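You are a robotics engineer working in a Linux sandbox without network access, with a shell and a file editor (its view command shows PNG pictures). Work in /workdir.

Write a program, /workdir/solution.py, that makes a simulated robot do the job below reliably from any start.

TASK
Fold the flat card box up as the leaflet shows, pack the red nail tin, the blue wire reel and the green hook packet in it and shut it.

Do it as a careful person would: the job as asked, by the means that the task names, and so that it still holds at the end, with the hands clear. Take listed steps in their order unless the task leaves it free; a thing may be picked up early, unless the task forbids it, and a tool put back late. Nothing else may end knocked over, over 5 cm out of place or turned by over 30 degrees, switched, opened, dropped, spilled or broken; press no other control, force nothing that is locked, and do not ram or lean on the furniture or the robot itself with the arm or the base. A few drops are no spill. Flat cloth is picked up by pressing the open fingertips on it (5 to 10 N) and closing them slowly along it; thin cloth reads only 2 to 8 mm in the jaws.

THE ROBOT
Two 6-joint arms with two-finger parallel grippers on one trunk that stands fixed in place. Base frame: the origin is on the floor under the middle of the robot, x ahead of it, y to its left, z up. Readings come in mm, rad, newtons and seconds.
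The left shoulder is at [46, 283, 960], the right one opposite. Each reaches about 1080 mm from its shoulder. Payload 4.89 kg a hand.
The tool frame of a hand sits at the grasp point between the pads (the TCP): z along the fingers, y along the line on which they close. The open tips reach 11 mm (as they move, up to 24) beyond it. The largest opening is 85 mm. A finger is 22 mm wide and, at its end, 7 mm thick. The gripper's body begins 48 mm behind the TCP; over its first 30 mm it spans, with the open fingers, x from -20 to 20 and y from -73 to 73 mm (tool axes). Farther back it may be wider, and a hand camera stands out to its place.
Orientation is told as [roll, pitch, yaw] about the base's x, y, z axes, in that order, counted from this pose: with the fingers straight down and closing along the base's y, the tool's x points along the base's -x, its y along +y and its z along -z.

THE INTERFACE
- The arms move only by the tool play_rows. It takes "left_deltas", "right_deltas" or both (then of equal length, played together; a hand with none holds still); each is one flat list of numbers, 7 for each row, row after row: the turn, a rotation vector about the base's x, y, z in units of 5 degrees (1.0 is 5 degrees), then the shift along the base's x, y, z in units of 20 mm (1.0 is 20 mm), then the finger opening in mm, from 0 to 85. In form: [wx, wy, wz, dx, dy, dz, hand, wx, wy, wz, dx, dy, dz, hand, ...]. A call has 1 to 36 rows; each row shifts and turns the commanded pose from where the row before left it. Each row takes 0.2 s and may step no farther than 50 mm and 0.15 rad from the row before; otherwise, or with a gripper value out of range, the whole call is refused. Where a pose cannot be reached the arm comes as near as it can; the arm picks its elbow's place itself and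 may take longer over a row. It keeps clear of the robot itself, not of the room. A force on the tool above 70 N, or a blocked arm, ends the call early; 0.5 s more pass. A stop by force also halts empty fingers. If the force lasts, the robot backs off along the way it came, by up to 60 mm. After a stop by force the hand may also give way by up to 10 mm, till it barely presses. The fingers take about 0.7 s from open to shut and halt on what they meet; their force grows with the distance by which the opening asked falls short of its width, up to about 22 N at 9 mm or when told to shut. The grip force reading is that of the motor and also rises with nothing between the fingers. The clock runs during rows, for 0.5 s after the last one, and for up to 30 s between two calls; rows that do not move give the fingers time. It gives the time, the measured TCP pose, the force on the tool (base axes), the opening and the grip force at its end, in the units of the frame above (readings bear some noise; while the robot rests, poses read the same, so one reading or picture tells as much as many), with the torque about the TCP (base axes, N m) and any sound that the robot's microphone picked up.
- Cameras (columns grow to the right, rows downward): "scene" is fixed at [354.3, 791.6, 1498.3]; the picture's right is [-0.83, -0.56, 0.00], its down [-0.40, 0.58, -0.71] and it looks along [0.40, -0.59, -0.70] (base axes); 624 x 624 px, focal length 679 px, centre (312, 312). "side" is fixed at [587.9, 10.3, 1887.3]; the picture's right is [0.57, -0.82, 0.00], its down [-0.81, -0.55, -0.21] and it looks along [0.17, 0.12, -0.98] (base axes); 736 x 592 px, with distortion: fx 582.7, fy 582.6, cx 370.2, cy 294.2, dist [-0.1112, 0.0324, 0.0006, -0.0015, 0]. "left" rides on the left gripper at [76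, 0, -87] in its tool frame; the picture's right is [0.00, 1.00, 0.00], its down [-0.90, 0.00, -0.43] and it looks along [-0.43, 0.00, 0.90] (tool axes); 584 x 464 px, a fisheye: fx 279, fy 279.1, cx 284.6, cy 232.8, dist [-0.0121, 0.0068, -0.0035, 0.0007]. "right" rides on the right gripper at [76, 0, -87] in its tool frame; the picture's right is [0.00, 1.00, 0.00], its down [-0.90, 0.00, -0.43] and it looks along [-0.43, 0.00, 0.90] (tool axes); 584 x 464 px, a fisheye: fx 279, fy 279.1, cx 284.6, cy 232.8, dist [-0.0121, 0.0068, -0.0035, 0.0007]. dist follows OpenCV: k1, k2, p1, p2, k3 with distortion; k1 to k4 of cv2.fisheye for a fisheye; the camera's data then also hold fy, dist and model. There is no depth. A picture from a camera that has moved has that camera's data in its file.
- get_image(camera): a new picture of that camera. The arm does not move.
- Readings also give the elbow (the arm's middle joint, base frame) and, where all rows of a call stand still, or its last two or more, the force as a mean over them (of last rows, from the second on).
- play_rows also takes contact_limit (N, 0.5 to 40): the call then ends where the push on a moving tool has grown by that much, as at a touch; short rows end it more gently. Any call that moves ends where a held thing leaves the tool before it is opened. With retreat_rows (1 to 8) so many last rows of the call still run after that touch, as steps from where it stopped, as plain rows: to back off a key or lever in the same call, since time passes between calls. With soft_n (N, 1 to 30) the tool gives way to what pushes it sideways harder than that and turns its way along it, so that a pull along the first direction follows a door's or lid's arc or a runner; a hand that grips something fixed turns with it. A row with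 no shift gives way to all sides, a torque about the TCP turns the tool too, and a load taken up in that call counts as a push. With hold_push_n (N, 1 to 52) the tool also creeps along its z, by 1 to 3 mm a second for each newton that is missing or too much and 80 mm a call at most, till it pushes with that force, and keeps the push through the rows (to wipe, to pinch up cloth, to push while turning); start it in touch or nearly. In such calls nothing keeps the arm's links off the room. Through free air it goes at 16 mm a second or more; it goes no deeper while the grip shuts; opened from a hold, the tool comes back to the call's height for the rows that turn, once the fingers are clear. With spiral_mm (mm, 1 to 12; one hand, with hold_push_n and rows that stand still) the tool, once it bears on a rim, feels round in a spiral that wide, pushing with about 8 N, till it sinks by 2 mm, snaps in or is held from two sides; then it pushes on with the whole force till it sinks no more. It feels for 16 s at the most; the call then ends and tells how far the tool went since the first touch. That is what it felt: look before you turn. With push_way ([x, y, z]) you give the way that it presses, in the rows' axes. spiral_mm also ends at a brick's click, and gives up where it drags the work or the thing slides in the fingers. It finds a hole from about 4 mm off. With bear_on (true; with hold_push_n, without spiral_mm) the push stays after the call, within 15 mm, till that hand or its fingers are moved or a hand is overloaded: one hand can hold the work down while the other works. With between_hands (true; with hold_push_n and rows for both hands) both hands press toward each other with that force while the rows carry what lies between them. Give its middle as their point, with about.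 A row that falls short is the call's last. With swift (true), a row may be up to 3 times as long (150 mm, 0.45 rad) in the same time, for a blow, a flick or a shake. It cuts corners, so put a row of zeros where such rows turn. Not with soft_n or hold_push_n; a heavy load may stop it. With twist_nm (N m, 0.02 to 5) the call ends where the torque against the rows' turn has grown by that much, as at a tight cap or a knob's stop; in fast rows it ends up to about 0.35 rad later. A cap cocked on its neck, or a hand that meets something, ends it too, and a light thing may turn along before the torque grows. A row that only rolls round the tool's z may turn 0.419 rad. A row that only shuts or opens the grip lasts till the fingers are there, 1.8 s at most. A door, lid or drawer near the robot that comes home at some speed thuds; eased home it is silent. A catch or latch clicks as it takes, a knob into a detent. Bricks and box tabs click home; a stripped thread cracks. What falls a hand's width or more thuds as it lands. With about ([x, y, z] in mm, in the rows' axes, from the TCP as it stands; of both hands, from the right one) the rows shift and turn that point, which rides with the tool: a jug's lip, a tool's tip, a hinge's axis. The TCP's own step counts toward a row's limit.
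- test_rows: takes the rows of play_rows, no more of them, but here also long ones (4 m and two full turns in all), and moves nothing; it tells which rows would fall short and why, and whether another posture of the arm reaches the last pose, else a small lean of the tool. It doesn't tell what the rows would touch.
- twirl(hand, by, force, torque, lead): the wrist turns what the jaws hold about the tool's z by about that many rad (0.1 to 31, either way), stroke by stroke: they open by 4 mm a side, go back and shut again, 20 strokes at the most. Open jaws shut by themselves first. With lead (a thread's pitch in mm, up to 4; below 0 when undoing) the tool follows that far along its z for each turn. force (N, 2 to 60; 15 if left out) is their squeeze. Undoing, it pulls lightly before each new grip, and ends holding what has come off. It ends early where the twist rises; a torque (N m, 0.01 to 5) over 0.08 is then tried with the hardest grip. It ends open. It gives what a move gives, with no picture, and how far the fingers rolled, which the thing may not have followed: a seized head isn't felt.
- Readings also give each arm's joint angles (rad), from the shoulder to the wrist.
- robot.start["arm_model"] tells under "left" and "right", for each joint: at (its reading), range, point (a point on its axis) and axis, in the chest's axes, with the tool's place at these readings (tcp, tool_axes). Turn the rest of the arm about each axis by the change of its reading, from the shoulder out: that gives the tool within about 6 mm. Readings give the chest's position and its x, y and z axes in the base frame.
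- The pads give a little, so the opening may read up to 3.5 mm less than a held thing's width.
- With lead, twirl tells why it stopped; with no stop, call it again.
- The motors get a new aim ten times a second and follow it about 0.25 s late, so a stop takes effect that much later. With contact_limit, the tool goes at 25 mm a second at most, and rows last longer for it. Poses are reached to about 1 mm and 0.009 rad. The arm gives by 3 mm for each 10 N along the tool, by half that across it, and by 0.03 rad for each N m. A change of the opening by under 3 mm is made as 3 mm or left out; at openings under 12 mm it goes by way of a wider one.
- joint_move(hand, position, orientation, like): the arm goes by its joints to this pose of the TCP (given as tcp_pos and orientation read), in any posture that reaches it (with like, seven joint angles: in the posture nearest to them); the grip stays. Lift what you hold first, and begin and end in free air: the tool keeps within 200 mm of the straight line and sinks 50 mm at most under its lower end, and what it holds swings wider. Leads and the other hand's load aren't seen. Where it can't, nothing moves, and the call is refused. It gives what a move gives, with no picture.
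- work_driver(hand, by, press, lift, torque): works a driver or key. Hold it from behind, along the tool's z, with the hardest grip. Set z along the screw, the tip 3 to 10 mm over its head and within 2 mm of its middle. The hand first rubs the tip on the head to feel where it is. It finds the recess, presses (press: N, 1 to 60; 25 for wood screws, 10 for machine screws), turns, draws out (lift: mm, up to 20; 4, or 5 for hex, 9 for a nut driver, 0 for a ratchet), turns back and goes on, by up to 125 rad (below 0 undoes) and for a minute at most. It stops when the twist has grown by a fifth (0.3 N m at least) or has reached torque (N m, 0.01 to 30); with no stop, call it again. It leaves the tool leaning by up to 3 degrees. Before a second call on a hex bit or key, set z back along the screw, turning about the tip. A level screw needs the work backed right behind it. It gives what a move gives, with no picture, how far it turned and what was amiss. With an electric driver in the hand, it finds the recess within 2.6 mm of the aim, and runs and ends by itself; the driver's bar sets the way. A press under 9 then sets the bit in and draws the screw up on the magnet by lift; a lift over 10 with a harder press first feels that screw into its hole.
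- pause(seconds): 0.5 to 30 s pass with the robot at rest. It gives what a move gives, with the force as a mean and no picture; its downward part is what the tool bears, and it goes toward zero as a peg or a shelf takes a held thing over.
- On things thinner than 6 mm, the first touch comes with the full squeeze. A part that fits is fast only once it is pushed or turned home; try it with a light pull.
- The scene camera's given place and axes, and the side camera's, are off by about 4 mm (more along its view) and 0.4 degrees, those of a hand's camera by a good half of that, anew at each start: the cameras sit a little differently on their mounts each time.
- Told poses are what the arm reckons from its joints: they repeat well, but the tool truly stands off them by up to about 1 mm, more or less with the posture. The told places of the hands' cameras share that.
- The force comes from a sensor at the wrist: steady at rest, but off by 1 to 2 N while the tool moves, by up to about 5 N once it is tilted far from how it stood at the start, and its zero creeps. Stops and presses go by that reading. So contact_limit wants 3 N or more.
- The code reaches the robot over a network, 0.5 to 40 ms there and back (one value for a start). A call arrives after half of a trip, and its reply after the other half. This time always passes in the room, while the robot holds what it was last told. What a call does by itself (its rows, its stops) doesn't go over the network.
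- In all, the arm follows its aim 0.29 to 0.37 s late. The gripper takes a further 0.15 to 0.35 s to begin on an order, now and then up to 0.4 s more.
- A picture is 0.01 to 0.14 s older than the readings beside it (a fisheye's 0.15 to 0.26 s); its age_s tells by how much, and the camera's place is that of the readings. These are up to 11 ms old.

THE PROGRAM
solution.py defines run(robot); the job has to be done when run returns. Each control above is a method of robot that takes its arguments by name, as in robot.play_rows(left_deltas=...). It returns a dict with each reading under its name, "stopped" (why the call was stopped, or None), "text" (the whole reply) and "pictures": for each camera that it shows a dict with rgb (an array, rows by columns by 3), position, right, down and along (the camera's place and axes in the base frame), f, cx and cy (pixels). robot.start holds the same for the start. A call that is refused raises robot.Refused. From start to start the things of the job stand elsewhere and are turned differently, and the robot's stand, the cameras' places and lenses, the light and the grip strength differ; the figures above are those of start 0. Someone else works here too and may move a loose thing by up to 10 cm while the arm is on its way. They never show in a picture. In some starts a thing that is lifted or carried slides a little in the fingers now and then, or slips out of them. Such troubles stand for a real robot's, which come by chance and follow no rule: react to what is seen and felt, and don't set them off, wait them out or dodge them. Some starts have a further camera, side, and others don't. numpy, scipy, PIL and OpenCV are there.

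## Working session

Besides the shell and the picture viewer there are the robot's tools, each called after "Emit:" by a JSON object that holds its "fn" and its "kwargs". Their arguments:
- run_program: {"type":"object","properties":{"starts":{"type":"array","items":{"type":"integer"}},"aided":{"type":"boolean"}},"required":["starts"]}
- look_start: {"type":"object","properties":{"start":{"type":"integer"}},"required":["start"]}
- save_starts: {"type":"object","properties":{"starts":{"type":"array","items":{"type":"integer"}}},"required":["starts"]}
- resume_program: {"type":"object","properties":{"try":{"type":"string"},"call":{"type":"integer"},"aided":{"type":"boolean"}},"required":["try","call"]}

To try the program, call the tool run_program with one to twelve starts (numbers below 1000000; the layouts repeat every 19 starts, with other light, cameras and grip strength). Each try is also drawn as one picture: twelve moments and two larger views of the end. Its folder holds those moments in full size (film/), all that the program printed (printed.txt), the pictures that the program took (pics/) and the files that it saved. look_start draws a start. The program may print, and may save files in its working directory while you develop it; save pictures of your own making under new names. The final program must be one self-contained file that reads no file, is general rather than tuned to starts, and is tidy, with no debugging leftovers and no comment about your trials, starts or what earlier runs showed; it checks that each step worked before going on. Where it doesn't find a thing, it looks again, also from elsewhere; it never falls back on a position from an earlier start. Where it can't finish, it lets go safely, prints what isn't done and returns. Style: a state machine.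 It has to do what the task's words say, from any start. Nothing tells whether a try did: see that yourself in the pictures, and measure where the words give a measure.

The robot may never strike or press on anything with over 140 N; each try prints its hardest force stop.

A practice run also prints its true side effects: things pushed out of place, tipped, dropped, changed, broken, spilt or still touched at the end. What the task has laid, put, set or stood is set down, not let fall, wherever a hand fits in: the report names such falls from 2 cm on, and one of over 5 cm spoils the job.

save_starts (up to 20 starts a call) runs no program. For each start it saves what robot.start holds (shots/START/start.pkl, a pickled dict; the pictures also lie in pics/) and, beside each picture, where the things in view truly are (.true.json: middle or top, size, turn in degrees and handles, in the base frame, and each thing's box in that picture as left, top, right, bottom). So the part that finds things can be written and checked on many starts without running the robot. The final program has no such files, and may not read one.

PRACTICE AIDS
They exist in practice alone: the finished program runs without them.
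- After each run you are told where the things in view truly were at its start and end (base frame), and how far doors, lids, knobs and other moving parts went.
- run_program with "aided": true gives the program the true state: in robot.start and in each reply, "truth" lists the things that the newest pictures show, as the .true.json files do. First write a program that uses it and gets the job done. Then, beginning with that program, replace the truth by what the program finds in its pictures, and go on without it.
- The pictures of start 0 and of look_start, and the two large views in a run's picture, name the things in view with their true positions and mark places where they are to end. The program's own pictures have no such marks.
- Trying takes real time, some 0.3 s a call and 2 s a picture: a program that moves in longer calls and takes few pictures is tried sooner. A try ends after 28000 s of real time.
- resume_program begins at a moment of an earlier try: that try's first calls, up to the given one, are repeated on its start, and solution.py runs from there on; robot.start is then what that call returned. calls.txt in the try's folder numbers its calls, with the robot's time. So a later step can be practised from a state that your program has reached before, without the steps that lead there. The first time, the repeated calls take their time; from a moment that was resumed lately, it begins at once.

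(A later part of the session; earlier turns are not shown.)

```bash
cd /workdir && sed -n 1,400p src/4_job.py
```

```text
# ---------------------------------------------------------------- the hands' ways round the card

# A panel that a fingertip folds over its hinge. `inward` is the way it folds; `grasp` is the hand's tool
# (aside, spin); `past` is how far it is bent and `seconds` how long, since the card springs back.
Crease = namedtuple("Crease", "hinge inward length grasp past seconds")
SIDE_V, WING_V = -40, 255
CREASES = {
    "far side": Crease(vec(HALF_U, SIDE_V, 0), -U, WALL, (10, 0), 151, 15),
    "near side": Crease(vec(-HALF_U, SIDE_V, 0), U, WALL, (10, 0), 155, 15),
    "flap": Crease(vec(0, FLAP_V, 0), -V, FLAP, (0, -90), 118, 1),
    "far wing": Crease(vec(LID_HALF, WING_V, 0), -U, WING, (-10, 0), 158, 10),
    "near wing": Crease(vec(-LID_HALF, WING_V, 0), U, WING, (-10, 0), 158, 10),
}
# Where each hinge has to rest. The flap is left springy: pressing on the front wall, it keeps the lid shut.
RESTING = {"side": (83, 103), "ear": (80, 105), "wing": (87, 112), "flap": (52, 80)}

# How a hand takes an item: turned about the upright, and leaning along the pads to reach far.
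Grip = namedtuple("Grip", "hand spin lean")

EDGE_DISTANCE = 62           # from the table's edge to the box's middle, so that the near panels overhang
WORK_AREA = np.array([(-160, -225, 0), (200, -225, 0), (200, 300, 0), (60, 405, 0), (-160, 405, 0)])
REST_FRONT = Pose((35, -215, 175), aim(-4, 12))
REST_BACK = Pose((35, 265, 175), aim(-4, -12))
REST_BEHIND = Pose((35, 420, 175), aim(-4, -12))


def lookout(name, rest):
    """A pose near the resting one from which the panel is not seen edge-on."""
    if name == "flap":
        return REST_BACK._replace(tip=vec(*REST_BACK.tip) + 10 * V)
    if name.startswith("near"):
        return Pose(vec(*rest.tip) + 35 * U, rot(V, 21) @ rest.tool)
    return rest._replace(tip=vec(*rest.tip) - 35 * U)


def crease_pose(crease, angle, radius):
    """The fingers' narrow side against the panel's underside. Below the table's edge they lean, to scoop it up."""
    lean = np.interp(angle, (60, 120), (35, 10)) if crease.inward @ U > 0 else 0
    tool, (c, s), inward = aim(lean, *crease.grasp), cos_sin(angle), crease.inward
    contact = crease.hinge + CARD / 2 * UP + radius * (UP * s - inward * c) - CARD / 2 * (UP * c + inward * s)
    return Pose(contact - FINGER_HALF_WIDTH * np.sign(tool[:, 0] @ inward) * tool[:, 0], tool)


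def ear_pose(su, sv, angle, opening=0, z=36, outward=0):
    c, s = cos_sin(angle)
    return Pose((su * (HALF_U + 1 + outward - 41 * s), sv * (EAR_V + 41 * c), z), aim(0, 0, su * sv * (angle - 90)), opening)


def raising_pose(angle, u):
    """A finger under the front wall and the inner wall, while these swing up as one."""
    tool, (c, s) = aim(0, 45), cos_sin(angle)
    contact = vec(u, -HALF_V - 98 * c - CARD / 2 * s, 98 * s + CARD / 2 * (1 - c))
    return Pose(contact - FINGER_THICKNESS * tool[:, 1], tool)


def rolling_pose(angle):
    """One finger rolls the inner wall over by this angle, while the other backs the front wall."""
    (c, s), (top_c, top_s) = cos_sin(angle), cos_sin(min(0.8 * angle, 95))
    hinge = vec(0, -HALF_V + WALL_TOP * top_s, WALL + CARD / 2 + WALL_TOP * top_c)
    contact = hinge + np.interp(angle, (110, 145), (39, 54)) * vec(0, s, c) + CARD / 2 * vec(0, -c, s)
    contact[2] = max(contact[2], 6)
    if angle <= 64:
        tool, opening = aim(0, 45), np.interp(angle, (0, 20), (30, 65))
        back = FINGER_THICKNESS * np.interp(angle, (35, 55), (1, 0)) + opening / 2
        return Pose(contact - back * tool[:, 1], tool, opening)
    return spanning_pose(vec(0, -HALF_V - 1.8, min(np.interp(angle, (64, 120), (32, 26)), contact[2])), contact)


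def spanning_pose(first, second):
    """The fingertips at two points on the box's middle line, the first nearer to the front."""
    span = second - first
    return Pose((first + second) / 2, aim(0, np.degrees(np.arctan2(span[2], span[1]))), min(np.linalg.norm(span), WIDE_OPEN))


def flap_grip_pose(flap, lift, opening=0, back=0):
    """The fingers round the flap, with the lid and the back wall lifted as one."""
    (c, s), swing = cos_sin(flap), rot(U, lift)
    tool = swing @ aim(20, flap - 90)
    grip = vec(0, HALF_V, CARD / 2) + swing @ vec(0, FLAP_V - HALF_V + 22 * c, 22 * s)
    return Pose(grip - back * tool[:, 2], tool, opening)


def lid_pose(wall, lid=0, radius=70):
    """One finger on the lid's outside; as the lid comes down, the other backs the back wall."""
    (wall_c, wall_s), (c, s), tool = cos_sin(wall), cos_sin(wall + lid), aim(0, -45)
    hinge = vec(0, HALF_V + WALL * wall_c, CARD / 2 + WALL * wall_s)
    contact = hinge + radius * vec(0, c, s) + CARD / 2 * vec(0, s, -c)
    if lid <= 55:
        opening = np.interp(lid, (0, 30), (0, 83))
        back = FINGER_THICKNESS * np.interp(lid, (35, 55), (1, 0)) + opening / 2
        return Pose(contact + back * tool[:, 1], tool, opening)
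    return spanning_pose(contact, vec(0, HALF_V + 1.8, np.interp(lid, (55, 70), (38, 45))))


def tucking_pose(v, z, lean):
    """The fingers' narrow side toward the box, with its lower edge at this place."""
    tool = aim(0, lean, 90)
    return Pose(vec(0, v, z) + FINGER_HALF_WIDTH * tool[:, 0], tool)


def item_pose(item, point, grip, above=0):
    """The fingertips low on the sides of an item that stands at this point."""
    height = 1.7 + FINGER_HALF_WIDTH * cos_sin(grip.lean)[1] + above
    return Pose(point + height * UP, rot(UP, grip.spin) @ aim(grip.lean), item.width)


def hull_distance(points, point):
    """How far the point lies outside the points' hull, seen from above."""
    hull = cv2.convexHull(np.float32(points[:, :2]))
    return -cv2.pointPolygonTest(hull, (float(point[0]), float(point[1])), True)


# ---------------------------------------------------------------- the job

class Job(Arms):
    """A state machine. Each state is a method that does one step, checks it and returns the next state."""

    TRIES = {"align": 16, "clear": 8, "pack": 10, "recover": 12, "ears": 10, "sides": 7, "flaps": 9}

    def __init__(self, robot):
        super().__init__(robot)
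        self.table = self.holder = None
        self.angles, self.places = {}, {}
        self.done, self.bends, self.tries = set(), Counter(), Counter()

    def run(self):
        state = "survey"
        while state != "finish":
            self.tries[state] += 1
            if self.tries[state] > self.TRIES.get(state, 4):
                print(f"Giving up at: {state}.")
                break
            try:
                state = self.enter(state)
            except Setback as setback:
                print(f"Setback at {state}: {setback}.")
                state = "recover"
        self.finish()

    def enter(self, state):
        return getattr(self, state)()

    def next_state(self):
        """The first step, in the leaflet's order, that is still to do."""
        if self.table is None:
            return "survey"
        if "shut" in self.done:
            return "stow" if self.table_edge(0) > -HALF_U else "finish"
        if self.unfolded("side", "ear", "front wall", "flap", "wing"):
            if self.in_the_way():
                return "clear"
            if not self.aligned():
                return "align"
        for state, kinds in (("sides", ["side"]), ("ears", ["ear"]), ("front_wall", ["front wall"]), ("flaps", ["flap", "wing"])):
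            if self.unfolded(*kinds):
                return state
        return "pack" if self.unpacked() else "shut"

    def unfolded(self, *kinds):
        return [name for kind in kinds for name in PANELS if name.endswith(kind) and name not in self.done]

    def unpacked(self):
        return [item for item in ITEMS if item.name not in self.done]

    @property
    def front(self):
        """The hand on the side of the box's front wall."""
        return "right" if self.frame.side > 0 else "left"

    @property
    def back(self):
        return "left" if self.frame.side > 0 else "right"

    # ------------------------------------------------------------ looking

    def overhead(self, hand, x, y, height, spin=0):
        """A pose to look down from, given in the robot's own frame and kept off the wall on its right."""
        y = max(y, self.table.right + 60 if self.table else -370)
        return Pose(self.frame.local((x, y, TABLE_HEIGHT + height)), self.frame.tool_local(aim(0, 0, spin)), WIDE_OPEN)

    def look_over_table(self, spreads=(410, 180), x=790):
        views = []
        for spread in spreads:
            self.hop({"left": self.overhead("left", x, spread, 290), "right": self.overhead("right", x, -spread, 290)},
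                     height=200, settle=2)
            views += [self.view(hand) for hand in HANDS]
        return views

    def look_from(self, poses):
        self.hop({hand: self.within_reach(hand, pose) for hand, pose in poses.items()}, settle=2)
        return [self.view(hand) for hand in poses]

    def track(self, views):
        """Bring the box's frame up to date."""
        frame, _, quality = fit_card(views, self.angles, self.frame)
        if quality < 0.8:
            again = fit_card(views, self.angles, search_card(views, self.angles, self.frame, 130, 130, 30))
            if again[2] > quality:
                frame, _, quality = again
        if quality < 0.5:
            raise Setback("the box is not to be seen where it was")
        self.frame = frame

    def measure(self, views, name, trials):
        self.angles[name] = hinge_angle(views, self.angles, self.frame, name, trials)[0]
        return self.angles[name]

    def check_fold(self, hand, rest, name):
        """Measure a hinge, and count it as done if it rests where it should."""
        views = self.look_from({hand: lookout(name, rest)}) + self.look_from({hand: rest})
        low, high = RESTING[name.split()[-1]]
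        self.angles[name] = (low + high) / 2
        self.track(views)
        self.measure(views, name, range(-44 if name.endswith(" ear") else 0, 112, 2))
        for ear in carried_by(name)[1:]:        # folding a side far over bends its ears back
            self.measure(views, ear, range(-36, -11, 2) if self.angles[name] > 70 else [0])
        if self.angles[name] >= low:
            self.done.add(name)
        self.track(views)

    def survey(self):
        """Find the card, the table and the items, and learn how the hands' cameras really sit."""
        self.gains = {hand: np.ones(3) for hand in HANDS}
        views = self.look_over_table(x=840 - 50 * self.tries["survey"])
        self.gains = {hand: colour_gains([view for view in views if view.name == hand]) for hand in HANDS}
        views = [View(view.name, view.data, self.mounts[view.name], self.gains[view.name]) for view in views]
        guesses = [search_card(views[-2:], {}, Frame((800, 0, TABLE_HEIGHT), yaw, side), 150, 300, 60)
                   for yaw, side in ((0, 1), (180, -1))]
        frame, _, quality = max((fit_card(views, {}, guess, self.mounts) for guess in guesses), key=lambda fit: fit[2])
        if quality < 0.65:
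            raise Setback("the flat card is not to be seen")
        middle, close = frame.world((0, 80, 0)), []
        for hand, other, side in (("left", "right", 1), ("right", "left", -1)):
            away = self.overhead(other, 720, -side * 400, 290)
            for spin in (-80, 80):
                y = np.clip(middle[1] + 0.7 * spin, -60 if side > 0 else -200, 200 if side > 0 else 60)
                self.hop({hand: self.overhead(hand, min(middle[0], 770), y, 190, spin), other: away}, height=190, settle=2)
                close.append(self.view(hand))
        frame = Frame((*frame.origin[:2], self.table_height(frame)), frame.yaw, frame.side)
        frame, _, quality = fit_card(views + close, {}, frame, self.mounts)
        table = find_table(views, frame)
        if quality < 0.65 or table is None:
            raise Setback("the card has moved, or the table's edge is not to be seen")
        self.frame, self.table = frame, table
        for item in ITEMS:
            self.places[item] = spot_item(views, item, table, frame) or self.seek(item)
        return self.next_state()

    def table_height(self, card):
        """Touch the flat card with the right hand."""
        spots = card.world([(-50, v, 0) for v in (-50, 50, 200)])
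        touch = Pose(self.frame.local(min(spots, key=lambda spot: abs(spot[1] + 50))), self.frame.tool_local(aim()))
        self.hop({"right": touch._replace(tip=touch.tip + 22 * UP)})
        if not self.feel("right", touch._replace(tip=touch.tip - 15 * UP), step=2):
            raise Setback("the table was not felt")
        height = self.frame.world(self.at("right").tip)[2] - CARD
        self.shift("right", 30 * UP, step=15)
        return height

    def seek(self, item):
        """Look for an item over the whole table, from several places."""
        self.let_go()
        for x, spreads in ((790, (410, 180)), (700, (300,)), (840, (480, 260))):
            place = spot_item(self.look_over_table(spreads, x), item, self.table, self.frame)
            if place:
                return place
        raise Setback(f"the {item.name} is not to be seen")

    # ------------------------------------------------------------ making room

    def work_frame(self):
        """Where the box is folded: between the arms, clear of the wall, with its near side beyond the table's edge."""
        table, side = self.table.frame, self.frame.side
        v = max(-30 * side, self.table.right + (480 if side > 0 else 570))
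        return Frame(table.world((EDGE_DISTANCE, v, 0)), table.yaw + (side < 0) * 180, side)

    def misalignment(self):
        goal = self.work_frame()
        return goal.origin - self.frame.origin, wrap(goal.yaw - self.frame.yaw)

    def table_edge(self, v):
        """The u at which the table's edge passes under the card here."""
        first, second = self.frame.local(self.table.frame.world([0 * V, V]))
        return first[0] + (v - first[1]) * (second - first)[0] / (second - first)[1]

    def slack(self):
        """How far the card may lie off its place, across and along."""
        return (28, 45) if "front wall" in self.done else (16, 35) if self.angles else (6, 20)

    def aligned(self):
        across, along = self.slack()
        return (all(abs(self.table_edge(v) + EDGE_DISTANCE) < across for v in (-225, WING_V))
                and abs(self.misalignment()[0][1]) < along)

    def clearance(self, item, point):
        """How far an item at this point stays from the card's way to its place and from the work there."""
        shift, turn = self.misalignment()
        corners = np.vstack(list(card_faces({}).values()))
        swept = [self.frame.moved(*shift[:2] * share, turn * share).world(corners) for share in np.linspace(0, 1.2, 5)]
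        areas = [self.frame.world(WORK_AREA)] if self.aligned() else [self.work_frame().world(WORK_AREA), np.vstack(swept)]
        return min(hull_distance(area, point) for area in areas) - item_radius(item)

    def in_the_way(self):
        return [item for item in self.unpacked() if self.clearance(item, self.places[item].origin) < 10]

    def clear(self):
        """Set an item that is in the way down on the nearest free part of the table."""
        item, table = self.in_the_way()[0], self.table
        hand = self.plan_grip(item).hand
        spots = [table.frame.world((u, v, 0)) for u in range(70, 240, 10) for v in np.arange(table.right + 55, table.left - 55, 10)]
        spots = [spot for spot in spots if np.linalg.norm(spot - self.bases[hand]) < 850 and self.clearance(item, spot) > 36 and
                 all(np.linalg.norm(spot - self.places[other].origin) > 105 for other in self.unpacked() if other != item)]
        if not spots:
            raise Setback(f"there is no free place for the {item.name}")
        spot = min(spots, key=lambda spot: np.linalg.norm(spot - self.places[item].origin))
        self.put(item, self.pick(item), self.frame.local(spot))
        return self.next_state()

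    def align(self):
        """Bring the card to its place: roughly by dragging it, then exactly by pushing its edges."""
        self.let_go()
        self.track(self.look_from({self.front: REST_FRONT, self.back: REST_BACK}))
        if self.aligned() or self.in_the_way():
            return self.next_state()
        surplus = min(-self.table_edge(v) - EDGE_DISTANCE for v in (SIDE_V, WING_V))
        if surplus > 40 or abs(self.misalignment()[0][1]) > self.slack()[1]:
            self.drag(short_by=np.clip(surplus, 0, 10))
        else:
            self.push_edges()
        return "align"

    def slide(self, fingers, frame):
        """Take the fingertips along to the same places in another frame, and lift them off."""
        self.frame = frame
        self.move({hand: [pose] for hand, pose in fingers.items()}, step=6, settle=1)
        self.move({hand: [pose._replace(tip=pose.tip + 30 * UP)] for hand, pose in fingers.items()}, step=10)

    def drag(self, short_by):
        """Slide the card under two fingertips. They creep on it, so it follows only most of the way."""
        fingers = {self.front: Pose(vec(0, -25, -5), aim(10, 10)), self.back: Pose(vec(0, 245, -5), aim(10, -10))}
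        self.hop({hand: pose._replace(tip=pose.tip + 25 * UP) for hand, pose in fingers.items()}, height=90)
        for hand, pose in fingers.items():
            if not self.feel(hand, pose):
                raise Setback("the card is not under the finger")
            fingers[hand] = pose._replace(tip=vec(*pose.tip[:2], self.at(hand).tip[2] - 5))
        self.move({hand: [pose] for hand, pose in fingers.items()}, step=3)
        (shift, turn), start = self.misalignment(), self.frame
        self.slide(fingers, start.moved(shift[0] + short_by, 1.2 * shift[1], turn))
        self.frame = start.moved(0.7 * (shift[0] + short_by), shift[1], 0.5 * turn)

    def push_edges(self):
        """One fingertip pushes a side and the other a wing, each from where the card stands out."""
        fingers, outside = {}, {}
        for hand, kind, v, aside in ((self.front, "side", SIDE_V, 10), (self.back, "wing", WING_V, -10)):
            name = f"{'far' if self.table_edge(v) + EDGE_DISTANCE < 3 else 'near'} {kind}"
            crease, angle = CREASES[name], self.angles.get(name, 0)
            tool = aim(15 if name.startswith("far") and angle < 20 else 0, aside)
            edge = crease.hinge - crease.inward * max(crease.length * cos_sin(angle)[0], CARD / 2)
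            fingers[hand] = Pose(edge - crease.inward * (FINGER_HALF_WIDTH + 0.7) - 4 * UP, tool)
            outside[hand] = -6 * crease.inward
        self.hop({hand: pose._replace(tip=pose.tip + outside[hand] + 32 * UP) for hand, pose in fingers.items()}, height=90)
        for hand, pose in fingers.items():
            if self.feel(hand, pose._replace(tip=pose.tip + outside[hand]), step=2):
                if self.at(hand).tip[2] > 2 + FINGER_HALF_WIDTH * abs(pose.tool[2, 0]):
                    raise Setback("there is no bare table beside the card's edge")
                fingers[hand] = pose._replace(tip=vec(*pose.tip[:2], self.at(hand).tip[2] + 0.7))
        self.slide(fingers, self.work_frame())

    # ------------------------------------------------------------ folding

    def hold(self, hand, tip, aside, force, rest):
        """Pin the card to the table with one hand; the other looks from `rest` where it then lies."""
        other = self.back if hand == self.front else self.front
        if self.holder != (hand, tip):
            self.let_go()
            self.hop({other: rest})
            pose = Pose(vec(*tip), aim(0, aside))
            self.hop({hand: pose._replace(tip=pose.tip + UP * (14 if tip[2] > CARD or not self.angles else 58))})
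            if not self.feel(hand, pose._replace(tip=pose.tip - 8 * UP), step=4) or self.at(hand).tip[2] > tip[2] + 7:
                raise Setback("the card is not under the holding finger as it should be")
            self.holder = hand, tip
            self.shift(hand, 0, settle=5, push=-force * UP, bear_on=True)
            self.track(self.look_from({other: rest}))
        if np.linalg.norm(self.at(hand).tip[:2] - tip[:2]) > 12:
            raise Setback("the card has moved")
        return other

    def let_go(self):
        if self.holder:
            hand, self.holder = self.holder[0], None
            self.shift(hand, 32 * UP, step=12)
            self.sync(hand)

    def lift_edge(self, hand, crease):
        """Raise a panel that lies flat on the table, by pressing the fingers' side against its edge."""
        tool, inward, length = aim(0, *crease.grasp), crease.inward, crease.length
        outside = crease.hinge - inward * (length + FINGER_HALF_WIDTH + 5)
```

```bash
cd /workdir && sed -n 400,760p src/4_job.py
```

```text
        def arc(start, first, last):
            return [Pose(start + length * (inward * (cos_sin(first)[0] - c) + UP * (s - cos_sin(first)[1])), tool)
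                    for c, s in map(cos_sin, np.linspace(first, last, int(length / 6) + 3)[1:])]

        if not self.feel(hand, Pose(outside - 6 * UP, tool), step=2) or self.at(hand).tip[2] > 2:
            raise Setback("there is no bare table beside the card's edge")
        z = self.at(hand).tip[2] + 0.3
        if not self.feel(hand, Pose(outside + 13 * inward + z * UP, tool), step=1):
            raise Setback("the card's edge was not felt")
        start = vec(*self.at(hand).tip[:2], z)
        self.go(hand, *[Pose(start, tool)] * 4, *arc(start, 0, 27), push=15 * inward)
        self.go(hand, *arc(self.at(hand).tip, 27, 57), push=13 * (0.77 * inward - 0.64 * UP))
        top = self.at(hand).tip
        self.go(hand, Pose(top + 3 * UP - 4 * inward, tool), Pose(outside + top[2] * UP, tool), Pose(outside + 6 * UP, tool), step=10)

    def fold_panel(self, hand, name, rest):
        """Fold a panel up and well past the upright, hold it there, and see where it comes to rest."""
        crease, angle = CREASES[name], self.angles.get(name, 0)
        radius = crease.length - 12.5
        if crease.inward @ U > 0:
            start = crease_pose(crease, -21, crease.length + 7)
            self.hop({hand: start._replace(tip=start.tip - 20 * U)})
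            swing = [(-21, crease.length + 7), (-19, radius + 4)] + [(a, radius) for a in range(0, 91, 10)]
        else:
            self.hop({hand: Pose(crease.hinge - crease.inward * (crease.length + 16) + 28 * UP, aim(0, *crease.grasp))})
            if angle < 20:
                self.lift_edge(hand, crease)
            swing = [(a, radius + extra) for a, extra in ((10, 12), (30, 6.5), (50, 2.5), (70, 0.5), (80, 0), (90, 0))]
        self.bends[name] += angle > 40
        past = min(crease.past + 7 * self.bends[name], 168)
        swing += [(a, radius) for a in np.linspace(100, past, 7)]
        self.go(hand, *[crease_pose(crease, *point) for point in swing], step=7, settle=2)
        self.wait(crease.seconds)
        self.go(hand, *[crease_pose(crease, a, radius) for a in np.arange(past - 10, 55, -9)], step=7)
        self.check_fold(hand, rest, name)

    def sides(self):
        name = self.unfolded("side")[0]
        hand = self.hold(self.back, (-20, -40, CARD) if name == "far side" else (10, 40, CARD), -35, 40, REST_FRONT)
        self.fold_panel(hand, name, REST_FRONT)
        return self.next_state()

    def ears(self):
        """Take an ear between the fingers and twist it in."""
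        name = self.unfolded("front ear", "back ear")[0]
        su, sv = 1 if "far" in name else -1, 1 if "back" in name else -1
        holder, rest = (self.front, REST_BACK) if sv > 0 else (self.back, REST_FRONT)
        hand = self.hold(holder, (0, -55 * sv, CARD), 35 * sv, 20, rest)
        angle = self.angles.get(name, 0)
        first, past = (angle, 164) if angle > 30 else (0, 157)
        self.hop({hand: ear_pose(su, sv, first, 56, outward=0 if first else 12)}, height=85)
        self.go(hand, ear_pose(su, sv, first, 14), ear_pose(su, sv, first), step=4, settle=4)
        if not 1 < self.width(hand) < 6:
            raise Setback(f"the {name} is not between the fingers")
        self.go(hand, *[ear_pose(su, sv, a) for a in np.linspace(first, past, 24)], settle=1)
        self.wait(5)
        self.go(hand, *[ear_pose(su, sv, a) for a in np.linspace(past, 90, 11)], ear_pose(su, sv, 90, 20), settle=3)
        self.go(hand, ear_pose(su, sv, 90, 20, z=75), step=13)
        self.check_fold(hand, rest, name)
        return self.next_state()

    def front_wall(self):
        """Raise the front wall, roll it over the ears, and pinch and press its tabs into their slots."""
        hand = self.hold(self.back, (0, 40, CARD), -35, 40, REST_FRONT)
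        again = self.bends["front wall"] > 0
        if again:
            pose = rolling_pose(64)
            self.hop({hand: pose._replace(tip=pose.tip - 65 * V)})
        else:
            self.raise_front_wall(hand)
        self.bends["front wall"] += 1
        for angles in (range(66 if again else 0, 103, 6), range(108, 151, 6)):
            self.go(hand, *map(rolling_pose, angles), step=5, settle=3)
        if not self.pinch_front_wall(hand):
            raise Setback("the inner wall has not come down")
        for u in (0, -55, 55):
            self.press_front_wall(hand, u)
            if self.heard.count("click") >= 2:
                break
        if self.heard.count("click") < 2 and not again:
            raise Setback("the front wall's tabs have not clicked home")
        self.angles.update({"front wall": 90, "wall top": 87, "inner wall": 93})
        self.done.add("front wall")
        self.track(self.look_from({hand: REST_FRONT}))
        return self.next_state()

    def raise_front_wall(self, hand):
        """Get a finger under the corner that overhangs the table, and swing the whole strip upright."""
        u = np.clip(self.table_edge(-225) - 24, -101, -90)
        self.hop({hand: Pose((u, -245, 28), aim(0, 45))})
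        if self.feel(hand, Pose((u, -245, -23), aim(0, 45)), step=5):
            raise Setback("the finger cannot get under the front wall")
        self.angles["front wall"], self.heard = None, ""
        angles = [-10, *range(-2, 56, 6), *range(60, 91, 5)]
        self.go(hand, *[raising_pose(a, np.interp(a, (55, 80), (u, 0))) for a in angles], step=10, settle=1)

    def pinch_front_wall(self, hand):
        """Squeeze the inner wall against the front wall. True if the two have come together."""
        for opening in (26, 18, 10):
            self.go(hand, Pose((0, -HALF_V - 1.8 + opening / 2, 6 + (26 - opening) / 8), aim(), opening), step=3, settle=4)
        for draw in (1, 4, 7, 10):              # the tabs rub on the base, so the arm may have to help the fingers
            self.go(hand, Pose((0, -EAR_V - draw, 8), aim()), settle=6)
            pinched = self.width(hand)
            if pinched < 10.5:
                break
        self.go(hand, Pose((0, -EAR_V, 8), aim(), 30), settle=3)
        return 6 < pinched < 12

    def press_front_wall(self, hand, u):
        self.hop({hand: Pose((u, -EAR_V, 72), aim())}, height=85)
        if not self.feel(hand, Pose((u, -EAR_V, RIM - 6), aim()), step=2) or self.at(hand).tip[2] > RIM + 8:
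            raise Setback("the front wall has not stayed up")
        self.shift(hand, 0, settle=8, push=-20 * UP)
        self.shift(hand, 30 * UP, step=12)

    def flaps(self):
        hand = self.hold(self.front, (0, 215, CARD), 35, 40, REST_BEHIND)
        self.fold_panel(hand, self.unfolded("flap", "wing")[0], REST_BEHIND)
        return self.next_state()

    # ------------------------------------------------------------ packing

    def point_of(self, item):
        """Where the item stands: on the table or on the card."""
        point = self.frame.local(self.places[item].origin)
        on_card = any(hull_distance(face, point) < 0 for face in card_faces(self.angles).values())
        return vec(*point[:2], CARD * on_card)

    def obstacles(self, item):
        """Points along the top of all that stands up near an item: the other items and the card's edges."""
        faces = list(card_faces(self.angles).values())
        faces += [self.frame.local(self.places[other].world(item_faces(other)["top"])) for other in ITEMS if other != item]
        points = np.vstack([np.linspace(face, np.roll(face, 1, 0), 15).reshape(-1, 3) for face in faces])
        return points[points[:, 2] > 8]

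    def finger_room(self, item, point, spin):
        """How far the open fingers stay from other things."""
        local = (self.obstacles(item) - point) @ rot(UP, spin)
        beyond = np.abs(local[:, :2]) - (FINGER_HALF_WIDTH, item.width / 2 + 7 + FINGER_THICKNESS)
        return beyond.max(1).min()

    def plan_grip(self, item):
        """The hand on the item's side, as upright as its reach allows, with the fingers where there is room."""
        place, point = self.places[item], self.point_of(item)
        hand = "left" if place.origin[1] > self.frame.origin[1] + 20 * self.frame.side else "right"
        spins = range(-90, 91, 15) if is_round(item) else [wrap(self.frame.side * (place.yaw - self.frame.yaw), 180)]

        def merit(grip):
            beyond = np.linalg.norm(self.overreach(hand, item_pose(item, point, grip, 100)))
            return min(self.finger_room(item, point, grip.spin), 15) - beyond - abs(grip.spin) / 30 - grip.lean / 10

        return max((Grip(hand, spin, lean) for spin in spins for lean in (8, 16, 25)), key=merit)

    def look_at_item(self, item):
        """Find an item from close above, following it if it has been moved."""
        for aside, spin in ((0, 0), (-40, -50), (40, 50), (0, 0)):
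            hand = self.plan_grip(item).hand
            pose = Pose(self.point_of(item) + (0, aside, 100), aim(0, 0, spin), WIDE_OPEN)
            views = self.look_with(hand, pose)
            place = spot_item(views, item, self.table, self.frame)
            if place:
                moved = np.linalg.norm(place.origin - self.places[item].origin)
                self.places[item] = outline_item(views, item, place) if moved < 45 else place
                if moved < 45:
                    return
        self.places[item] = self.seek(item)
        raise Setback(f"the {item.name} was not where it had been seen")

    def look_with(self, hand, pose):
        """Look with one hand, the other well out of its way."""
        other = "right" if hand == "left" else "left"
        self.hop({other: self.overhead(other, 720, 400 if other == "left" else -400, 200)})
        return self.look_from({hand: pose})

    def pick(self, item):
        """Grip an item where it stands. Returns the grip."""
        self.let_go()
        self.look_at_item(item)
        grip, point, opening = self.plan_grip(item), self.point_of(item), item.width + 22
        self.go(grip.hand, item_pose(item, point, grip, 70), item_pose(item, point, grip, 25), jaws=opening, step=20)
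        if self.feel(grip.hand, item_pose(item, point, grip), step=5, jaws=opening):
            raise Setback(f"the fingers met something on the way down to the {item.name}")
        self.go(grip.hand, item_pose(item, point, grip), jaws=0, settle=5)
        if abs(self.width(grip.hand) - item.width + 1.5) > 5:
            raise Setback(f"the {item.name} is not between the fingers")
        return grip

    def carry(self, item, grip, goal, spin):
        """Take the item to above the goal, with room under it in case it slides down in the fingers."""
        start, obstacles = self.at(grip.hand).tip, self.obstacles(item)
        count = int(np.linalg.norm((goal - start)[:2]) / 20) + 2
        points, spins = np.linspace(start, goal, count) * (1, 1, 0), np.linspace(grip.spin, spin, count)
        tops = [obstacles[np.linalg.norm(obstacles[:, :2] - point[:2], axis=1) < 75, 2].max(initial=-12) for point in points]
        self.go(grip.hand, *[item_pose(item, point, grip._replace(spin=spins[k]), 30 + max(tops[max(k - 1, 0):k + 2]))
                             for k, point in enumerate(points)], jaws=0, step=22, settle=1)
        return grip._replace(spin=spin)

    def lower(self, hand):
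        """Lower a carried item till it touches. False if that is on top of something."""
        here = self.at(hand)
        self.feel(hand, here._replace(tip=here.tip * (1, 1, 0)), step=5, jaws=0)
        return self.at(hand).tip[2] < 42

    def put(self, item, grip, goal, into_box=False):
        """Set the gripped item down at the goal or, if that is not free, back where it was."""
        hand, self.carrying = grip.hand, True
        try:
            grip = self.carry(item, grip, goal, 0 if into_box else grip.spin)
            if into_box:
                self.track([self.view(each) for each in HANDS])
                grip = self.carry(item, grip, goal, 0)
            if not self.lower(hand):
                self.carry(item, grip, self.point_of(item), grip.spin)
        finally:
            self.release(hand, item)
        self.look_at_item(item)

    def release(self, hand, item):
        """Let go of the item once it stands, unless it has slipped out. One that hangs askew is pressed level first."""
        self.places[item] = Frame(self.frame.world(self.at(hand).tip * (1, 1, 0)))
        if self.carrying and self.at(hand).tip[2] > 42:
            self.lower(hand)
        if self.carrying and self.at(hand).tip[2] > 13:
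            self.shift(hand, 0, jaws=0, settle=10, push=-14 * UP)
        self.carrying = False
        self.shift(hand, 0, jaws=item.width + 14, settle=4)
        self.shift(hand, 75 * UP, jaws=item.width + 14, step=15)

    def note_packed(self, item):
        """An item is packed when it lies near its spot, where it leaves room for the others, the wings and the flap."""
        self.done.discard(item.name)
        if np.abs(self.point_of(item)[:2] - item.spot).max() < 11:
            self.done.add(item.name)

    def pack(self):
        item = self.unpacked()[0]
        self.let_go()
        self.track(self.look_from({self.front: REST_FRONT, self.back: REST_BEHIND}))
        self.put(item, self.pick(item), vec(*item.spot, CARD), into_box=True)
        self.note_packed(item)
        for other in ITEMS if not self.unpacked() else []:
            if other != item:
                self.look_at_item(other)
                self.note_packed(other)
        return self.next_state()

    # ------------------------------------------------------------ shutting

    def shut(self):
        """Bring the lid over, tuck its flap in behind the front wall, and press it level."""
        self.track(self.look_from({self.front: REST_FRONT, self.back: REST_BEHIND}))
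        if not self.angles.get("back wall"):
            self.hold(self.front, (0, -84.5, RIM + 2), 45, 15, REST_BEHIND)
            if not self.bends["back wall"]:
                self.crease_back_wall(self.back)
            self.bring_lid_over(self.back)
            self.tuck_flap(self.front, self.back)
        self.press_lid(self.front, self.back)
        views = self.look_from({self.front: REST_FRONT, self.back: REST_BEHIND})
        if any(self.shows_in_box(views, item) for item in ITEMS):
            self.angles["back wall"] = None
            raise Setback("the lid has sprung open")
        self.angles.update({"back wall": 88, "lid": 92, "flap": 88})
        close = self.look_from({self.back: Pose((35, 170, 110), aim(-4, -35))})
        self.track(views + close)
        if self.measure(close, "lid", range(55, 98)) > 85:
            self.done.add("shut")
        return self.next_state()

    def shows_in_box(self, views, item):
        place = spot_item(views, item, self.table, self.frame)
        return place is not None and np.linalg.norm(place.origin - self.places[item].origin) < 30

    def crease_back_wall(self, hand):
        """Swing the lid up by its flap and part of the way back, so that a finger fits under it."""
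        flap = self.angles["flap"]
        self.hop({hand: flap_grip_pose(flap, 0, 40, 45)}, height=90)
        self.go(hand, flap_grip_pose(flap, 0, 40), step=15)
        self.go(hand, flap_grip_pose(flap, 0), settle=4)
        if not 1 < self.width(hand) < 6:
            raise Setback("the flap is not between the fingers")
        self.angles["back wall"] = None
        self.bends["back wall"] += 1
        self.go(hand, *[flap_grip_pose(flap, a) for a in range(4, 81, 4)], settle=1)
        self.go(hand, *[flap_grip_pose(flap, a) for a in range(76, 31, -4)], flap_grip_pose(flap, 32, 36), settle=3)
        self.go(hand, flap_grip_pose(flap, 32, 36, 50), step=15)

    def bring_lid_over(self, hand):
        self.go(hand, Pose((0, 370, 220), aim(0, -10)), Pose((0, 375, 70), aim(0, -45)), lid_pose(16, 0, 158))
        self.go(hand, *[lid_pose(a, 0, np.interp(a, (60, 90), (158, 70))) for a in range(18, 91, 3)], step=15, settle=1)
        self.go(hand, *[lid_pose(90, a) for a in range(0, 49, 4)], step=15, settle=1)

    def tuck_flap(self, front, back):
        """One hand backs the front wall and then steers the flap in behind it, while the other lowers the lid."""
        self.holder = None
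        self.go(front, Pose(self.at(front).tip + (0, -6, 20), aim(0, 45)), Pose((0, -150, 100), aim(0, 45)), step=10)
        self.sync(front)
        self.go(front, tucking_pose(-135, 90, 20), tucking_pose(-125, 45, 20), tucking_pose(-94, 45, 20), step=15, settle=1)
        self.go(back, *[lid_pose(90, a) for a in np.linspace(50, 68, 8)], step=8, settle=2)
        self.go(front, tucking_pose(-97, 45, 20), tucking_pose(-100, 64, 20),
                *[tucking_pose(v, 62, np.interp(v, (-97, -76), (20, 10))) for v in range(-97, -75, 3)], step=8, settle=2)
        self.go(back, *[lid_pose(90, a) for a in np.linspace(69, 78, 8)], settle=2)
        self.move({back: [lid_pose(90, a) for a in np.linspace(79, 88, 8)],
                   front: [tucking_pose(v, 62, 10) for v in np.linspace(-76, -80, 8)]}, settle=2)
        self.go(front, tucking_pose(-100, 64, 10), tucking_pose(-110, 100, 10), step=8)

    def press_lid(self, front, back):
        """Press the lid's front edge down, and keep it there till the other hand is off."""
        above = 72 + 2.8 * max(88 - (self.angles.get("lid") or 90), 0)
        self.hop({front: tucking_pose(-58, above, 10)}, height=above + 23)
        self.go(front, tucking_pose(-58, RIM + 3, 10), step=2, settle=2)
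        here = self.at(back)
        self.go(back, Pose(here.tip + (0, 12, 40), here.tool, WIDE_OPEN), step=6)
        self.hop({back: REST_BEHIND})
        self.shift(front, 30 * UP, step=6)

    def stow(self):
        """Slide the shut box back from the table's edge."""
        tool, way = aim(0, 10), self.table_edge(0) + HALF_U + 15
        self.hop({self.front: Pose((-HALF_U - 28, 0, 28), tool)})
        self.go(self.front, Pose((-HALF_U - 12.5 + way, 0, 28), tool), step=5)
        self.shift(self.front, -15 * U, step=8)
        self.frame = Frame(self.frame.world(way * U), self.frame.yaw, self.frame.side)
        self.track(self.look_from({self.front: REST_FRONT, self.back: REST_BACK}))
        return self.next_state()

    # ------------------------------------------------------------ setbacks and the end

    def hands_clear(self):
        self.let_go()
        self.carrying = False
        for hand in HANDS:
            self.sync(hand)
            if self.width(hand) > 1:
                self.shift(hand, 0, jaws=min(self.width(hand) + 20, WIDE_OPEN), settle=4)
            self.shift(hand, max(190 - self.at(hand).tip[2], 0) * UP, jaws=min(self.width(hand), WIDE_OPEN), step=15)
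        self.hop({"left": self.overhead("left", 720, 400, 230), "right": self.overhead("right", 720, -400, 230)}, height=190)

    def recover(self):
        """Draw the hands clear and find the box and the items anew, each time from a little elsewhere."""
        self.hands_clear()
        if self.table:
            views = self.look_over_table(x=(720, 790, 755)[self.tries["recover"] % 3])
            self.track(views)
            for item in self.unpacked():
                self.places[item] = spot_item(views, item, self.table, self.frame) or self.places[item]
        return self.next_state()

    def finish(self):
        try:
            self.hands_clear()
        except Setback as setback:
            print(f"The hands could not be drawn clear: {setback}.")
        left = [f"fold the {name}" for name in self.unfolded("side", "ear", "front wall", "flap", "wing")]
        left += [f"pack the {item.name}" for item in self.unpacked()] + ["shut the lid"] * ("shut" not in self.done)
        print(f"Not done: {', '.join(left)}." if left else "The box is folded, packed and shut.")


def run(robot):
    Job(robot).run()
```

```bash
cd /workdir && cat dev/wrap.py; cat F D S; cat dev/ed.py; cat dev/vw.py; cat dev/t8.py; ls runs | tail -20
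```

```text
# ===== DEV WRAPPER
import pickle, json, os, glob, traceback
np.set_printoptions(precision=1,suppress=True,linewidth=200)
TN={'far side':'right side','near side':'left side','flap':'lid flap','far wing':'right lid wing','near wing':'left lid wing','far front ear':'right front ear','near front ear':'left front ear','far back ear':'right back ear','near back ear':'left back ear'}
FLAT={'flat card box':(0,0),'lid':(0,231.1),'lid flap':(0,340.1),'back wall':(0,118),'front wall':(0,-118.1),'inner wall':(0,-177.2)}
class Dev(Job):
    def __init__(s,robot):
        s.log=open('log.txt','w'); s.nc=0; s.T={}; s.allT={}; s.nv=0; s.state=''
        if RESUME:
            s.nc=RESUME[1]+1; robot.start=dict(robot.pause(seconds=.5),arm_model=pickle.load(open('/workdir/shots/0/start.pkl','rb'))['arm_model'])
        super().__init__(robot)
        if RESUME:
            d=pickle.load(open(f'/workdir/runs/{RESUME[0]}/state_{RESUME[1]}.pkl','rb')); s.load(d)
    def dump(s):
        f=lambda F:F and (F.origin,F.yaw,F.side)
        return dict(frame=f(s.frame),table=s.table and (f(s.table.frame),s.table.right,s.table.left),angles=dict(s.angles),places={i.name:f(p) for i,p in s.places.items()},done=set(s.done),bends=dict(s.bends),holder=s.holder,mounts=dict(s.mounts),gains=dict(s.gains),openings=dict(s.openings))
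    def load(s,d):
        s.frame=Frame(*d['frame']); s.table=d['table'] and Table(Frame(*d['table'][0]),*d['table'][1:]); s.angles=d['angles']; s.places={i:Frame(*d['places'][i.name]) for i in ITEMS if i.name in d['places']}
        s.done=d['done']; s.bends=Counter(d['bends']); s.holder=d['holder']; s.mounts=d['mounts']; s.gains=d.get('gains',s.gains); s.openings=d['openings']
    def say(s,*a): print(f'[{s.nc}]',*a,file=s.log,flush=True)
    def call(s,control,**k):
        s.nc+=1; super().call(control,**k); r=s.reply
        for l in r['text'].split('\n'):
            if any(w in l for w in('heard','out of reach','passed its limit','held thing','blocked')): s.say('   !',l[:170])
        hs=[h for h in HANDS if h+'_deltas' in k]
        print(f'[{s.nc}] t={r["time_s"]}',s.state,*[f'{h} tip {s.at(h).tip} F {s.frame.axes.T@np.array(r.get(h+"_mean force",r[h+"_ft_force"]))} w {s.width(h)}' for h in hs],(r['stopped'] or '')[30:70],file=open('moves.txt','a'))
    def view(s,camera):
        s.nc+=1; r=s.robot.get_image(camera=camera); v=View(camera,r['pictures'][camera],s.mounts.get(camera,np.zeros(6)),s.gains.get(camera,np.ones(3)))
        s.T={t['name'].replace('flat card box ',''):t for t in r.get('truth',[])}; s.allT.update(s.T); v.nc=s.nc
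        pickle.dump(dict(pic=r['pictures'][camera],camera=camera,T=s.T,allT=dict(s.allT),state=s.state,job=s.dump()),open(f'view_{s.nc:03d}.pkl','wb'))
        return v
    def tname(s,n):
        n=TN.get(n,n)
        if s.frame.side<0: n=n.replace('right','@').replace('left','right').replace('@','left')
        return n
    def true_pose(s):
        T=s.allT; b=T.get('flat card box')
        if not b: return None
        N=[n for n in FLAT if n in s.T and abs(s.T[n].get('now',0))<2 and s.T[n]['centre'][2]<744]
        if len(N)<2: return (*b['centre'][:2],b['yaw'])
        A=np.array([FLAT[n] for n in N],float); B=np.array([s.T[n]['centre'][:2] for n in N]); a,c=A-A.mean(0),B-B.mean(0)
        y=np.arctan2((a[:,0]*c[:,1]-a[:,1]*c[:,0]).sum(),(a*c).sum()); o=B.mean(0)-rot(UP,np.degrees(y))[:2,:2]@A.mean(0)
        return (*o,np.degrees(y))
    def err(s):
        p=s.true_pose(); return p and 'err %.1f %.1f %.2f'%(*(s.frame.origin[:2]-p[:2]),wrap(s.frame.yaw-p[2]))
    def track(s,views):
        old=s.frame; super().track(views); q=fit_card(views,s.angles,s.frame)[2]
        s.say(f'   track {s.frame.origin} {s.frame.yaw:.1f} q {q:.2f}',s.err())
    def measure(s,views,name,trials):
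        a=super().measure(views,name,trials); t=s.allT.get(s.tname(name),{}).get('now')
        s.say(f'   measure {name}: {a:.1f} score {hinge_angle(views,s.angles,s.frame,name,[a])[1]:.0f} true {t}')
        if TRUE_ANGLES and t is not None: s.angles[name]=t
        return s.angles[name]
    def look_at_item(s,item):
        super().look_at_item(item); t=s.allT.get(item.name); p=s.places[item]
        s.say('   item',item.name,p.origin[:2],'local',s.frame.local(p.origin)[:2],t and ('err',p.origin[:2]-t['centre'][:2],'' if is_round(item) else round(wrap(p.yaw-t['yaw'],180),1)))
    def lower(s,hand):
        s.view(hand); it=min(ITEMS,key=lambda i:np.linalg.norm(s.frame.local(s.allT.get(i.name,{}).get('centre',(0,0,0)))-s.at(hand).tip)); t=s.allT.get(it.name)
        d=t and s.frame.local(t['centre'])-s.at(hand).tip; r=super().lower(hand)
        if t and (abs(d[2]-7.8)>2.5 or t.get('tilt',0)>3 or np.abs(d[:2]).max()>4): s.say('   SLID',it.name,d,'tilt',t.get('tilt'),'touch',s.at(hand).tip[2].round(1))
        return r
    def enter(s,state):
        s.state=state; pickle.dump(s.dump(),open(f'state_{s.nc}.pkl','wb')); s.say('STATE',state,'t',s.reply['time_s'])
        if state in STOP: return 'finish'
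        try: n=super().enter(state)
        except Setback as e:
            s.say('SETBACK',e)
            if HALT: s.view('scene'); s.view('side'); s.say({n:t.get('now') for n,t in s.allT.items()}); s.finish=lambda:None; return 'finish'
            raise
        if state=='survey': s.say('   survey',s.frame.origin,round(s.frame.yaw,1),s.err(),'table',s.table.frame.origin,s.table.frame.yaw,s.table[1:],[(p.origin[:2]-s.allT[i.name]['centre'][:2]) for i,p in s.places.items() if i.name in s.allT])
        return n
    def run(s):
        if RESUME:
            first=s.next_state(); s.survey=lambda:first
        super().run(); s.say('END t',s.reply['time_s'])
def run(robot):
    d=Dev(robot)
    try: d.run()
    except Exception: d.say(traceback.format_exc()); raise
#!/bin/bash
cd /workdir; cat src/[1-4]*.py > solution.py; python3 -m py_compile solution.py
#!/bin/bash
# D [python assignments]: dev build
cd /workdir; cat src/[1-4]*.py dev/wrap.py > solution.py; echo -e "RESUME=None; TRUE_ANGLES=False; HALT=False; STOP=()\n$1" >> solution.py; python3 -m py_compile solution.py
#!/usr/bin/env python3
# S n : compact summary of the last n runs (or of the runs named)
import sys,glob,re,os
R=sorted(glob.glob('/workdir/runs/*')); a=sys.argv[1:]
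R=R[-int(a[0]):] if len(a[0])<3 else [r for r in R if os.path.basename(r)[:3] in a]
for r in R:
    if not os.path.exists(r+'/log.txt'): continue
    out=[]; E=[]; Q=[]
    for l in open(r+'/log.txt'):
        l=l.rstrip(); n=l.split(']')[0][1:]; b=l.split(']',1)[-1].strip()
        if b.startswith('track'):
            q=float(re.search(r'q (\S+)',b).group(1)); m=re.search(r'err (\S+) (\S+) (\S+)',b); e=[float(x) for x in m.groups()] if m else [0,0,0]
            Q.append(q); E.append(max(abs(e[0]),abs(e[1])))
            if E[-1]>2.5 or q<0.65 or abs(e[2])>.8: out.append(f'<{n} q{q} e{e}>')
        elif b.startswith('STATE'): out.append(f'|{n} {b.split()[1]}')
        elif b.startswith('measure'):
            m=re.match(r'measure (.*): (\S+) score (\S+) true (\S+)',b); out.append(f'{"".join(w[0] for w in m.group(1).split()) if " " in m.group(1) else m.group(1)} {float(m.group(2)):.0f}/{m.group(4)}')
        elif b.startswith('item'): out.append(b.split()[1]+' '+re.sub(r'array|np.float64|[()\'\[\]]| {2,}','',b.split("'err',")[-1]).strip(' ,'))
        elif 'held thing' in b: out.append(f'({n} left)')
        elif b.startswith('survey'): out.append(re.sub(r'array|np.float64| {2,}','',b[7:]))
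        else: out.append(f'{n}:'+b[:150])
    print('==',os.path.basename(r),' '.join(out),f'track max {max(E+[0])} qmin {min(Q+[1])}')
G='/workdir/src/1_geom.py'; VI='/workdir/src/2_vision.py'; A='/workdir/src/3_arms.py'; J='/workdir/src/4_job.py'; W='/workdir/dev/wrap.py'
def sub(f,a,b,n=1):
    s=open(f).read(); assert s.count(a)>=1,(f,a); open(f,'w').write(s.replace(a,b) if n==0 else s.replace(a,b,n))
def between(f,a,b,new):
    s=open(f).read(); i=s.index(a); j=s.index(b,i); open(f,'w').write(s[:i]+new+s[j:])
import sys,pickle,glob; sys.path.insert(0,'/workdir/dev')
exec(''.join(open(f'/workdir/src/{f}.py').read() for f in('1_geom','2_vision','3_arms','4_job')))
from PIL import Image
np.set_printoptions(precision=1,suppress=True,linewidth=200)
TN={'far side':'right side','near side':'left side','flap':'lid flap','far wing':'right lid wing','near wing':'left lid wing','far front ear':'right front ear','near front ear':'left front ear','far back ear':'right back ear','near back ear':'left back ear'}
def tname(n,side):
    n=TN.get(n,n)
    return n.replace('right','@').replace('left','right').replace('@','left') if side<0 else n
def rundir(run):
    a=str(run).split('_'); return glob.glob(f'/workdir/runs/{int(a[0]):03d}_start'+(a[1] if len(a)>1 else '*'))[0]
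def load(run,n):
    d=pickle.load(open(rundir(run)+f'/view_{n:03d}.pkl','rb')); j=d['job']
    d['view']=View(d['camera'],d['pic'],j['mounts'].get(d['camera'],np.zeros(6)),j.get('gains',{}).get(d['camera'],np.ones(3))); d['frame']=Frame(*j['frame'])
    d['true']={n:d['allT'][tname(n,d['frame'].side)]['now'] for n in PANELS if 'now' in d['allT'].get(tname(n,d['frame'].side),{})}
    return d
def views_of(run): return sorted(int(f[-7:-4]) for f in glob.glob(rundir(run)+'/view_*.pkl'))
def draw(d,angles=None,frame=None,S=2,dots=True,crop=True):
    v=d['view']; frame=frame or d['frame']; faces=card_faces(d['true'] if angles is None else angles)
    im=cv2.resize(np.asarray(v.data['rgb']),None,fx=S,fy=S,interpolation=cv2.INTER_CUBIC)
    e=Edges(faces,frame.local(v.position),8); P=v.project(frame.world(e.points(faces)))
    for p,o in zip(P,e.outer):
        if dots and p[0]>0: cv2.circle(im,tuple(np.round((p+.5)*S-.5).astype(int)),1,(0,255,0) if o else (255,0,255),-1)
    return im
def sheet(ims,cols=2,out='/tmp/a.png'):
    h=max(i.shape[0] for i in ims); w=max(i.shape[1] for i in ims); R=(len(ims)+cols-1)//cols
    A=np.zeros((h*R,w*min(cols,len(ims)),3),np.uint8)
    for k,i in enumerate(ims): A[h*(k//cols):h*(k//cols)+i.shape[0],w*(k%cols):w*(k%cols)+i.shape[1]]=i
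    Image.fromarray(A).save(out)
if __name__=='__main__':
    ims=[]
    for n in sys.argv[2:]:
        d=load(sys.argv[1],int(n)); print(n,d['camera'],d['state'],{k:v for k,v in d['true'].items() if abs(v)>1}); ims.append(draw(d,S=2 if len(sys.argv)<5 else 1.3))
    sheet(ims)
from vw import *
import time
def test(run,ns,k):
    D=[load(run,n) for n in ns]; V_=[d['view'] for d in D]; it=ITEMS[k]; T=D[-1]['allT'][it.name]; rough=Frame((T['centre'][0]+12,T['centre'][1]-17,D[0]['frame'].origin[2]))
    global search; log=[]; s0=search
    def s1(*a):
        r=s0(*a)
        if a[-1]==2.5: log.append(round(r[1],2))
        return r
    import vw; vw.search=s1; t=time.time(); f=vw.find_on_edge(V_,it,rough); vw.search=s0
    print(run,ns,it.name,'tilt',T.get('tilt'),'yaw',T['yaw'],log,f and (f.origin[:2]-T['centre'][:2],f.yaw),round(time.time()-t,1))
if __name__=='__main__':
    test('37_6',[255,258,261],1); test('36_4',[244,250,253],1); test('36_4',[244,250,253],0); test('37_6',[223,226,229],1); test('36_2',[259,262],2)
035_start16
035_start4
035_start8
036_start16
036_start2
036_start3
036_start4
037_start10
037_start11
037_start6
037_start7
037_start9
038_start6
039_start6
040_start6
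041_start6
042_start12
042_start14
042_start15
042_start6
```

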